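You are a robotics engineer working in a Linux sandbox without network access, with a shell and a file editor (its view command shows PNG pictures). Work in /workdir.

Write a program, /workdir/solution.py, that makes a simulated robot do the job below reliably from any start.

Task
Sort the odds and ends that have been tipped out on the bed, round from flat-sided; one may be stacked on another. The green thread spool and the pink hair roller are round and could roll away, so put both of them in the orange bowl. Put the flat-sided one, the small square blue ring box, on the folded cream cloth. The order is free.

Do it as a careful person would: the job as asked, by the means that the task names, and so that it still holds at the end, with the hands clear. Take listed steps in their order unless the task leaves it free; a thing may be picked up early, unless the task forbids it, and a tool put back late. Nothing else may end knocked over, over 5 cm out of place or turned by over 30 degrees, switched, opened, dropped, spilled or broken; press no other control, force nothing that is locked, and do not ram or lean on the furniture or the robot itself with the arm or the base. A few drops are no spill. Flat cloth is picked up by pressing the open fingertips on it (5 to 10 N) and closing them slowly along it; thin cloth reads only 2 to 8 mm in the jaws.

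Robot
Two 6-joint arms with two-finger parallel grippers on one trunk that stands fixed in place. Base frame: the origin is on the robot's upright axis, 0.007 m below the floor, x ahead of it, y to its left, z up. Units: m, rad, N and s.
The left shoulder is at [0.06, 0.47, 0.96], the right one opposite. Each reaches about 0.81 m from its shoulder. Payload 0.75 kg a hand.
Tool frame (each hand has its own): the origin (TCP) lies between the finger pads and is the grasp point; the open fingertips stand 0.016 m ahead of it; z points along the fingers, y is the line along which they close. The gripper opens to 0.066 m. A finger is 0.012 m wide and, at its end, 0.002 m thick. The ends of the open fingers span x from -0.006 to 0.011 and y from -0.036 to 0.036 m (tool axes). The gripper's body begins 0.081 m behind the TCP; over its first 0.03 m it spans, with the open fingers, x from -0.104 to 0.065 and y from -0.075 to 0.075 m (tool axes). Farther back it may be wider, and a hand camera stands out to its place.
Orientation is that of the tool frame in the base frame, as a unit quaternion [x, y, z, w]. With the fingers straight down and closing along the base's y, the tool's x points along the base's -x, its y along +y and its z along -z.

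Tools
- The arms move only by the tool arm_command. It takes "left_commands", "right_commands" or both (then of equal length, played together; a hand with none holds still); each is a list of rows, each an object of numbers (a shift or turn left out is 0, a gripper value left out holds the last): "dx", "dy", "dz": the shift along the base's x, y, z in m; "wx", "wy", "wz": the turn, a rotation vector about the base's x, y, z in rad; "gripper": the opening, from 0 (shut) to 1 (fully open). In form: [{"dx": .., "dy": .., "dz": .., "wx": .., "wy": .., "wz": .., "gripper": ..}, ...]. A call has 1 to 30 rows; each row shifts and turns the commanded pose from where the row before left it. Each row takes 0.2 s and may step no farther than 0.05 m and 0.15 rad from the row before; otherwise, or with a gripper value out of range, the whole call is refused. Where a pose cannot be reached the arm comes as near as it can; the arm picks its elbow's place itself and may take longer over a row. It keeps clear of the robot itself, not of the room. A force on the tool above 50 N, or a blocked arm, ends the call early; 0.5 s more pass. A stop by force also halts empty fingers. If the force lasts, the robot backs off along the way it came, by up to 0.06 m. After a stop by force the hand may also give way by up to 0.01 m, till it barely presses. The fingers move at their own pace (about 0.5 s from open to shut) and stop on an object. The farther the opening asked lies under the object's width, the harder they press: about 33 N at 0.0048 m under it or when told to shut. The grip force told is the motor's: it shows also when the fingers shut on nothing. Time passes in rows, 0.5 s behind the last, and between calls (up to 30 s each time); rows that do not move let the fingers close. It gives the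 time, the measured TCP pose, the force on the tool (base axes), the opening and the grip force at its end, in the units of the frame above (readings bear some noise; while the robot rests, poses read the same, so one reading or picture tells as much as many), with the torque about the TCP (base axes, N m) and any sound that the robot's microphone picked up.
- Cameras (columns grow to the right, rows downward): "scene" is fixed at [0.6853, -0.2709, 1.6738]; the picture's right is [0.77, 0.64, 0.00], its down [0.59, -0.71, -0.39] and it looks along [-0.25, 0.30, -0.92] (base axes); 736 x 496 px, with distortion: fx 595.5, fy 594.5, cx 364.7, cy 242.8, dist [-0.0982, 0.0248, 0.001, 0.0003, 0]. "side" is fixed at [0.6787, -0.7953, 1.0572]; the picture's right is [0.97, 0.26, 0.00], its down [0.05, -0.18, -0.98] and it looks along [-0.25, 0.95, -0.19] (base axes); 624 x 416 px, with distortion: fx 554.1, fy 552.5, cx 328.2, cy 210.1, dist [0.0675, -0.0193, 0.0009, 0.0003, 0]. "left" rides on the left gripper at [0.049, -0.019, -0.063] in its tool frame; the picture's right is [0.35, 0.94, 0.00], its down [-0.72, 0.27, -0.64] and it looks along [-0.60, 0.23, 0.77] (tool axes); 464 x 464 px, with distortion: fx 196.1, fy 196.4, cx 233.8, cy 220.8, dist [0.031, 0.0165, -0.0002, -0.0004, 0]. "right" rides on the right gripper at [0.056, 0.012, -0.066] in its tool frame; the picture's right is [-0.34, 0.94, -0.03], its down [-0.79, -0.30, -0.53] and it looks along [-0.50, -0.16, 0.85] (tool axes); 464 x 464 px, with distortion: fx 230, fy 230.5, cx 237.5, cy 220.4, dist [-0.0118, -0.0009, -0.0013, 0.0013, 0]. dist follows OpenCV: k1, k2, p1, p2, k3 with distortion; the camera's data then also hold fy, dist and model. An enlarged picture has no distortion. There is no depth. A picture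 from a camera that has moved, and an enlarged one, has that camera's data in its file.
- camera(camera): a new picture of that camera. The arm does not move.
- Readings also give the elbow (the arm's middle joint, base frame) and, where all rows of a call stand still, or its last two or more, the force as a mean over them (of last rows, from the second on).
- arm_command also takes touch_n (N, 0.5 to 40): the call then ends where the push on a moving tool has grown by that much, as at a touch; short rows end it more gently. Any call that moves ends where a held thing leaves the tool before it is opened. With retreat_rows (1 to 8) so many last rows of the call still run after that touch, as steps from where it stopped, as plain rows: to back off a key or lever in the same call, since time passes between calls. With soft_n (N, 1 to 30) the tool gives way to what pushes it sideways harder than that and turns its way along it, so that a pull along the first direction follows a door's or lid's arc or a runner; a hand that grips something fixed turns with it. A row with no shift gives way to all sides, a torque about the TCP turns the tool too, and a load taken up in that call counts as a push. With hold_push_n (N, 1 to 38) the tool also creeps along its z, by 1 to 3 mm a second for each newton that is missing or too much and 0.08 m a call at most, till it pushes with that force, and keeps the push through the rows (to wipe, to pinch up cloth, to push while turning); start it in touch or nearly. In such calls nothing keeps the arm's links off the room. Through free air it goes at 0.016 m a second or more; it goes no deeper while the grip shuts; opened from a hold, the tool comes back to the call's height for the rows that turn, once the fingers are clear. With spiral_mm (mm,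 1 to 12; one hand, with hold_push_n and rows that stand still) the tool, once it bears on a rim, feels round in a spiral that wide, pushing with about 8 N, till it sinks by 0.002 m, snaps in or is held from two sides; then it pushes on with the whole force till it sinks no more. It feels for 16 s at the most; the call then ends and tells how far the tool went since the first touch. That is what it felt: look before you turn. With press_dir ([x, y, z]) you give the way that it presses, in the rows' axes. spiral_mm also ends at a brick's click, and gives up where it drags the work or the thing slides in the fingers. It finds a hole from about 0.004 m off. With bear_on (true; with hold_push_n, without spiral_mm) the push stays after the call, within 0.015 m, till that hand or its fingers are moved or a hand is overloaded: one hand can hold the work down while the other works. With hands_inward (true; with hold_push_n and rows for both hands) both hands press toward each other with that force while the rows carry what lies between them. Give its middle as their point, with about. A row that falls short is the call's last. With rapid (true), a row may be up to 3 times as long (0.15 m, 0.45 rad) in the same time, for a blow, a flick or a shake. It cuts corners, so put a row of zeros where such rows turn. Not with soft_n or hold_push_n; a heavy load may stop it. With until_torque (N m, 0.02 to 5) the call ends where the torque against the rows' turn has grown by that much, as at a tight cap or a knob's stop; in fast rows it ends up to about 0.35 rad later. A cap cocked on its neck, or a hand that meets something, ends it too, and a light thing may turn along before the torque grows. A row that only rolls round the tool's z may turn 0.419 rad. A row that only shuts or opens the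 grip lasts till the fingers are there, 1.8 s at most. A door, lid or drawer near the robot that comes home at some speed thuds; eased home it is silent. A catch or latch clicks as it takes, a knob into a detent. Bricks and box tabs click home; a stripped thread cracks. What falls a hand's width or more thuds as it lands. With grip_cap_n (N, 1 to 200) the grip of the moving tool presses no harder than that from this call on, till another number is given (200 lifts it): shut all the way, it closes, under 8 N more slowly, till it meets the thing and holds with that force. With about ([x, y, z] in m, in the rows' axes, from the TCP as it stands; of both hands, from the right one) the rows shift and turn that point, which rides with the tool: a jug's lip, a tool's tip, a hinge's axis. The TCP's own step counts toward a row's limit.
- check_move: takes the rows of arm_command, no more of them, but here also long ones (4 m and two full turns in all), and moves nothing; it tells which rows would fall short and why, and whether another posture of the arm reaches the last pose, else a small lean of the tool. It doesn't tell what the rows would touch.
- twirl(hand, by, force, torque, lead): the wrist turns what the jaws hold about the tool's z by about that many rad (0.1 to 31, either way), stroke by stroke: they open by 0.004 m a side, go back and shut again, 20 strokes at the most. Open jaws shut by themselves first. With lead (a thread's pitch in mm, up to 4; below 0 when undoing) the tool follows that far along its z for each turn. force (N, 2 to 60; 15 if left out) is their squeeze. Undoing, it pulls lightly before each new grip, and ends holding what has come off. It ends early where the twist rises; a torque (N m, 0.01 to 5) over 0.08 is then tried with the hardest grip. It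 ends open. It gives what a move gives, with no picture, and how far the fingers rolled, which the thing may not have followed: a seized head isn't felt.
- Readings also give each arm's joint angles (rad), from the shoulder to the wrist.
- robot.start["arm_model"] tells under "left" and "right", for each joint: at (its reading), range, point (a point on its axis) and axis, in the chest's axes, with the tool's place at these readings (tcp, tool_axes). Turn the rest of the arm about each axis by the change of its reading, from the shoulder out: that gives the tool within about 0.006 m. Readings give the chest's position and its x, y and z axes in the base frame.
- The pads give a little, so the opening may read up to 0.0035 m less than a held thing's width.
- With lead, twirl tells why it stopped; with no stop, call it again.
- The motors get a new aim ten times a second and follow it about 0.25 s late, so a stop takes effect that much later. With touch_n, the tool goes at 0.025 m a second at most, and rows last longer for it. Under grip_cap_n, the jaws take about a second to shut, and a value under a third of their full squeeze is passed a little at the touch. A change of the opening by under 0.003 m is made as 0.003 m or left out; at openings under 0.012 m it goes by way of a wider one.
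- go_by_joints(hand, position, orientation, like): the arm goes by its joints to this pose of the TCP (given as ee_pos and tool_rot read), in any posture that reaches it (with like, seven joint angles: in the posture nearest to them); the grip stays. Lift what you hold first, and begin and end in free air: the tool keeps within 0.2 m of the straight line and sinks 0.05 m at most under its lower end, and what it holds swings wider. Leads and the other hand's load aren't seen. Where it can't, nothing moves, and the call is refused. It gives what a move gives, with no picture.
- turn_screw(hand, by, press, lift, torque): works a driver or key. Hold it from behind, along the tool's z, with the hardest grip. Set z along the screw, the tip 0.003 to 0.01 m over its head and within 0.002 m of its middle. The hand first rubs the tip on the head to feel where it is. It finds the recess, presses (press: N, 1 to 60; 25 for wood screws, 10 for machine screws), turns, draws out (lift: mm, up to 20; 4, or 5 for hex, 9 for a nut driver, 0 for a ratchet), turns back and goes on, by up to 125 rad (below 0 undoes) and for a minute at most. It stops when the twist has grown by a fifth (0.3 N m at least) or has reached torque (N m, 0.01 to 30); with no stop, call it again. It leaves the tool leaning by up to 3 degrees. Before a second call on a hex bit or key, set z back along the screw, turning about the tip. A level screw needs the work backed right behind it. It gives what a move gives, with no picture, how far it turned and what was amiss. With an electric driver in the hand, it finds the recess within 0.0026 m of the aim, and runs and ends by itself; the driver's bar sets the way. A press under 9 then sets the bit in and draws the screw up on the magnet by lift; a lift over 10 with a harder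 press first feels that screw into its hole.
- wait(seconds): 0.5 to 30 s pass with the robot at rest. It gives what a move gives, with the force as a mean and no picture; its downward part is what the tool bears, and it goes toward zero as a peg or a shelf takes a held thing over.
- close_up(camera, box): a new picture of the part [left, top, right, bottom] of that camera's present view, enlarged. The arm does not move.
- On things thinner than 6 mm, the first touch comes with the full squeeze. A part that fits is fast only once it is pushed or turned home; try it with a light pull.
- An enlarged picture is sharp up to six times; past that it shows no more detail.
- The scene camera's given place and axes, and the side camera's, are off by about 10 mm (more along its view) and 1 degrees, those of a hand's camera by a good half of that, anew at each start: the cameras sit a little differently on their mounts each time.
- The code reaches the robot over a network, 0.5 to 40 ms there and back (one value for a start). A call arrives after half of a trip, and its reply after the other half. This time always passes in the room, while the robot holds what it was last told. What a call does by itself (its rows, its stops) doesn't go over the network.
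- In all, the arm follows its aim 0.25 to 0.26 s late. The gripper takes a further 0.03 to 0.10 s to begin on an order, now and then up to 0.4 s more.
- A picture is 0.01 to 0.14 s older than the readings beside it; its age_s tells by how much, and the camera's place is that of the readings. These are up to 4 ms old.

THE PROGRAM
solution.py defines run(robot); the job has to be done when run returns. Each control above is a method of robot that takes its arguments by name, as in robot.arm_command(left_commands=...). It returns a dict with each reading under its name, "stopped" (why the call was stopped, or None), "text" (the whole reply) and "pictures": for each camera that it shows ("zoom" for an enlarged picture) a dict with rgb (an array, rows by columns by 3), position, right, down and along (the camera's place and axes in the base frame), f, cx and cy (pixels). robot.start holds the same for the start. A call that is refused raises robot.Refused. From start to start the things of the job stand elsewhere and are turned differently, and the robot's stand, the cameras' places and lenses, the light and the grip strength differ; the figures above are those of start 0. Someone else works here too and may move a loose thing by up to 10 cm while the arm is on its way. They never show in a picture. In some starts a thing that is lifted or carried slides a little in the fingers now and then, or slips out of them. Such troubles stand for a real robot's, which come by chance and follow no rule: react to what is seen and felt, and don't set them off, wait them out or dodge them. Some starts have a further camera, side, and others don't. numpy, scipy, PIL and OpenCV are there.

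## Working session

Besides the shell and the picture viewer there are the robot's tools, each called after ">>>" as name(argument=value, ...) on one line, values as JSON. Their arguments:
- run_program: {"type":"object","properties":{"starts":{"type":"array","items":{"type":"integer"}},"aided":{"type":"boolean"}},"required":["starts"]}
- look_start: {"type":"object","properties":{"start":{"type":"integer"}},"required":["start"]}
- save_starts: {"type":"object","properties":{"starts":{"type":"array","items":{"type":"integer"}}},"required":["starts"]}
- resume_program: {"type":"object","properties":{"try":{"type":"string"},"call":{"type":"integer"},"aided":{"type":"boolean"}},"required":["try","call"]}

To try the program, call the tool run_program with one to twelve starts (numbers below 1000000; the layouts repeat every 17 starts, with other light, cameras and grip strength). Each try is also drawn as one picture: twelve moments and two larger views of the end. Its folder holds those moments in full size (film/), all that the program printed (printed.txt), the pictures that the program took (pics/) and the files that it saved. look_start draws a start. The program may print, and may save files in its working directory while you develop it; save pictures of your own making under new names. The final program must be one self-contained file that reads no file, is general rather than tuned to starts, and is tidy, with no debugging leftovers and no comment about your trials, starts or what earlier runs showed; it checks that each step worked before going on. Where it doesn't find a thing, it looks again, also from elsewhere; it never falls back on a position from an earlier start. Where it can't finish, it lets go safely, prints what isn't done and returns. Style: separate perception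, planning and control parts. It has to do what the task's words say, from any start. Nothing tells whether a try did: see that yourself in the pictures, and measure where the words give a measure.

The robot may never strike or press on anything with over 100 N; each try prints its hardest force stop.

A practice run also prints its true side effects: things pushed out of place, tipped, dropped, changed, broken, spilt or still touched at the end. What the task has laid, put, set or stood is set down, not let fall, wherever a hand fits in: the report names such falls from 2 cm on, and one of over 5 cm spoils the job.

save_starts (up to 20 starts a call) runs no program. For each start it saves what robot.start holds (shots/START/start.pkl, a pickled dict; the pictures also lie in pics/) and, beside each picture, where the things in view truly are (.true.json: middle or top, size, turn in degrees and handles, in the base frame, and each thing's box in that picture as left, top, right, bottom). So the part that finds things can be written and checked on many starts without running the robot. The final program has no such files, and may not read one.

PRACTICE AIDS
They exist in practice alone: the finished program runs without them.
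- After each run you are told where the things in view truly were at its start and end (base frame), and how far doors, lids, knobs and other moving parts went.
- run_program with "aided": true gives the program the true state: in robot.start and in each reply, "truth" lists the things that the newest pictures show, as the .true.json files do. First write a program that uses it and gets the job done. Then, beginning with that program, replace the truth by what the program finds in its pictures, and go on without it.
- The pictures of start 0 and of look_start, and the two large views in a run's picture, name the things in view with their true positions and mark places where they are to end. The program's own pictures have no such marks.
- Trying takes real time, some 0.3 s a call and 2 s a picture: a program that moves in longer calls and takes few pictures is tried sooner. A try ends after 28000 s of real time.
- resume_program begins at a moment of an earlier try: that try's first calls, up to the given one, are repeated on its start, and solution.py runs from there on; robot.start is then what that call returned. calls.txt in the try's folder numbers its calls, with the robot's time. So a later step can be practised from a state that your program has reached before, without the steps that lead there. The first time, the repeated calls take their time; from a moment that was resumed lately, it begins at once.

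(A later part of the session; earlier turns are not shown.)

View /workdir/dev/bowls_sheet.png

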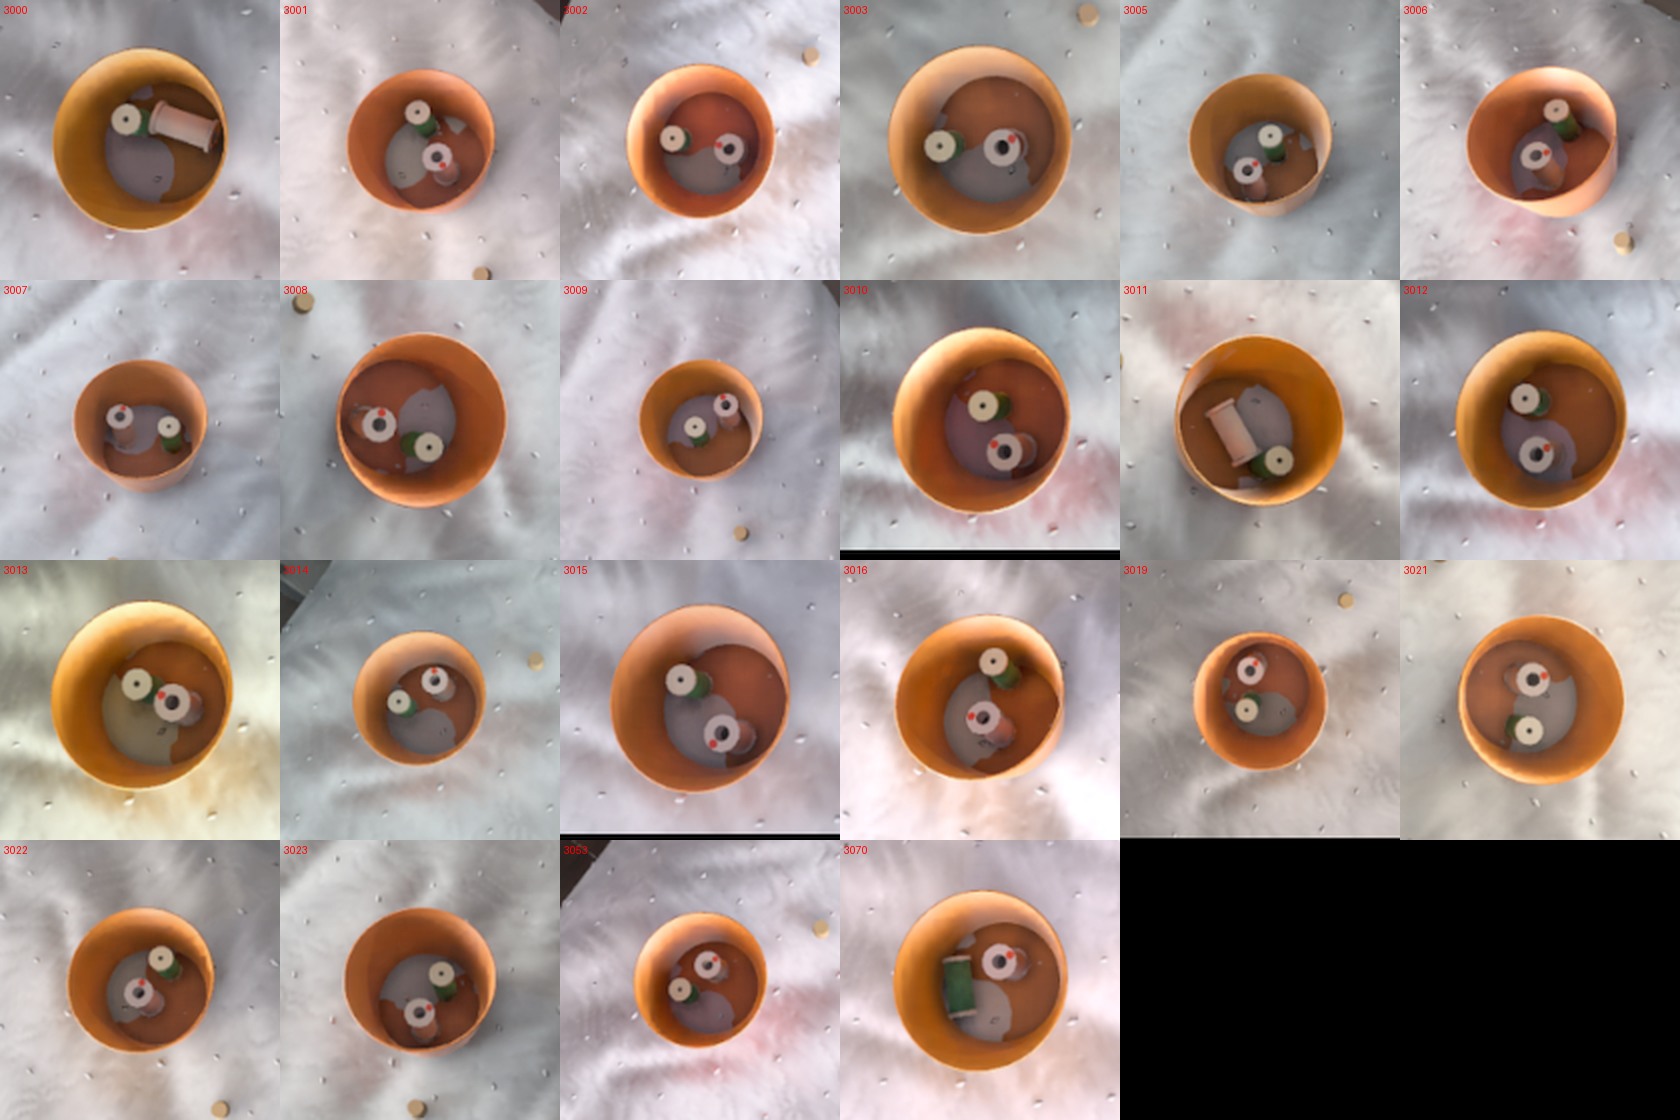

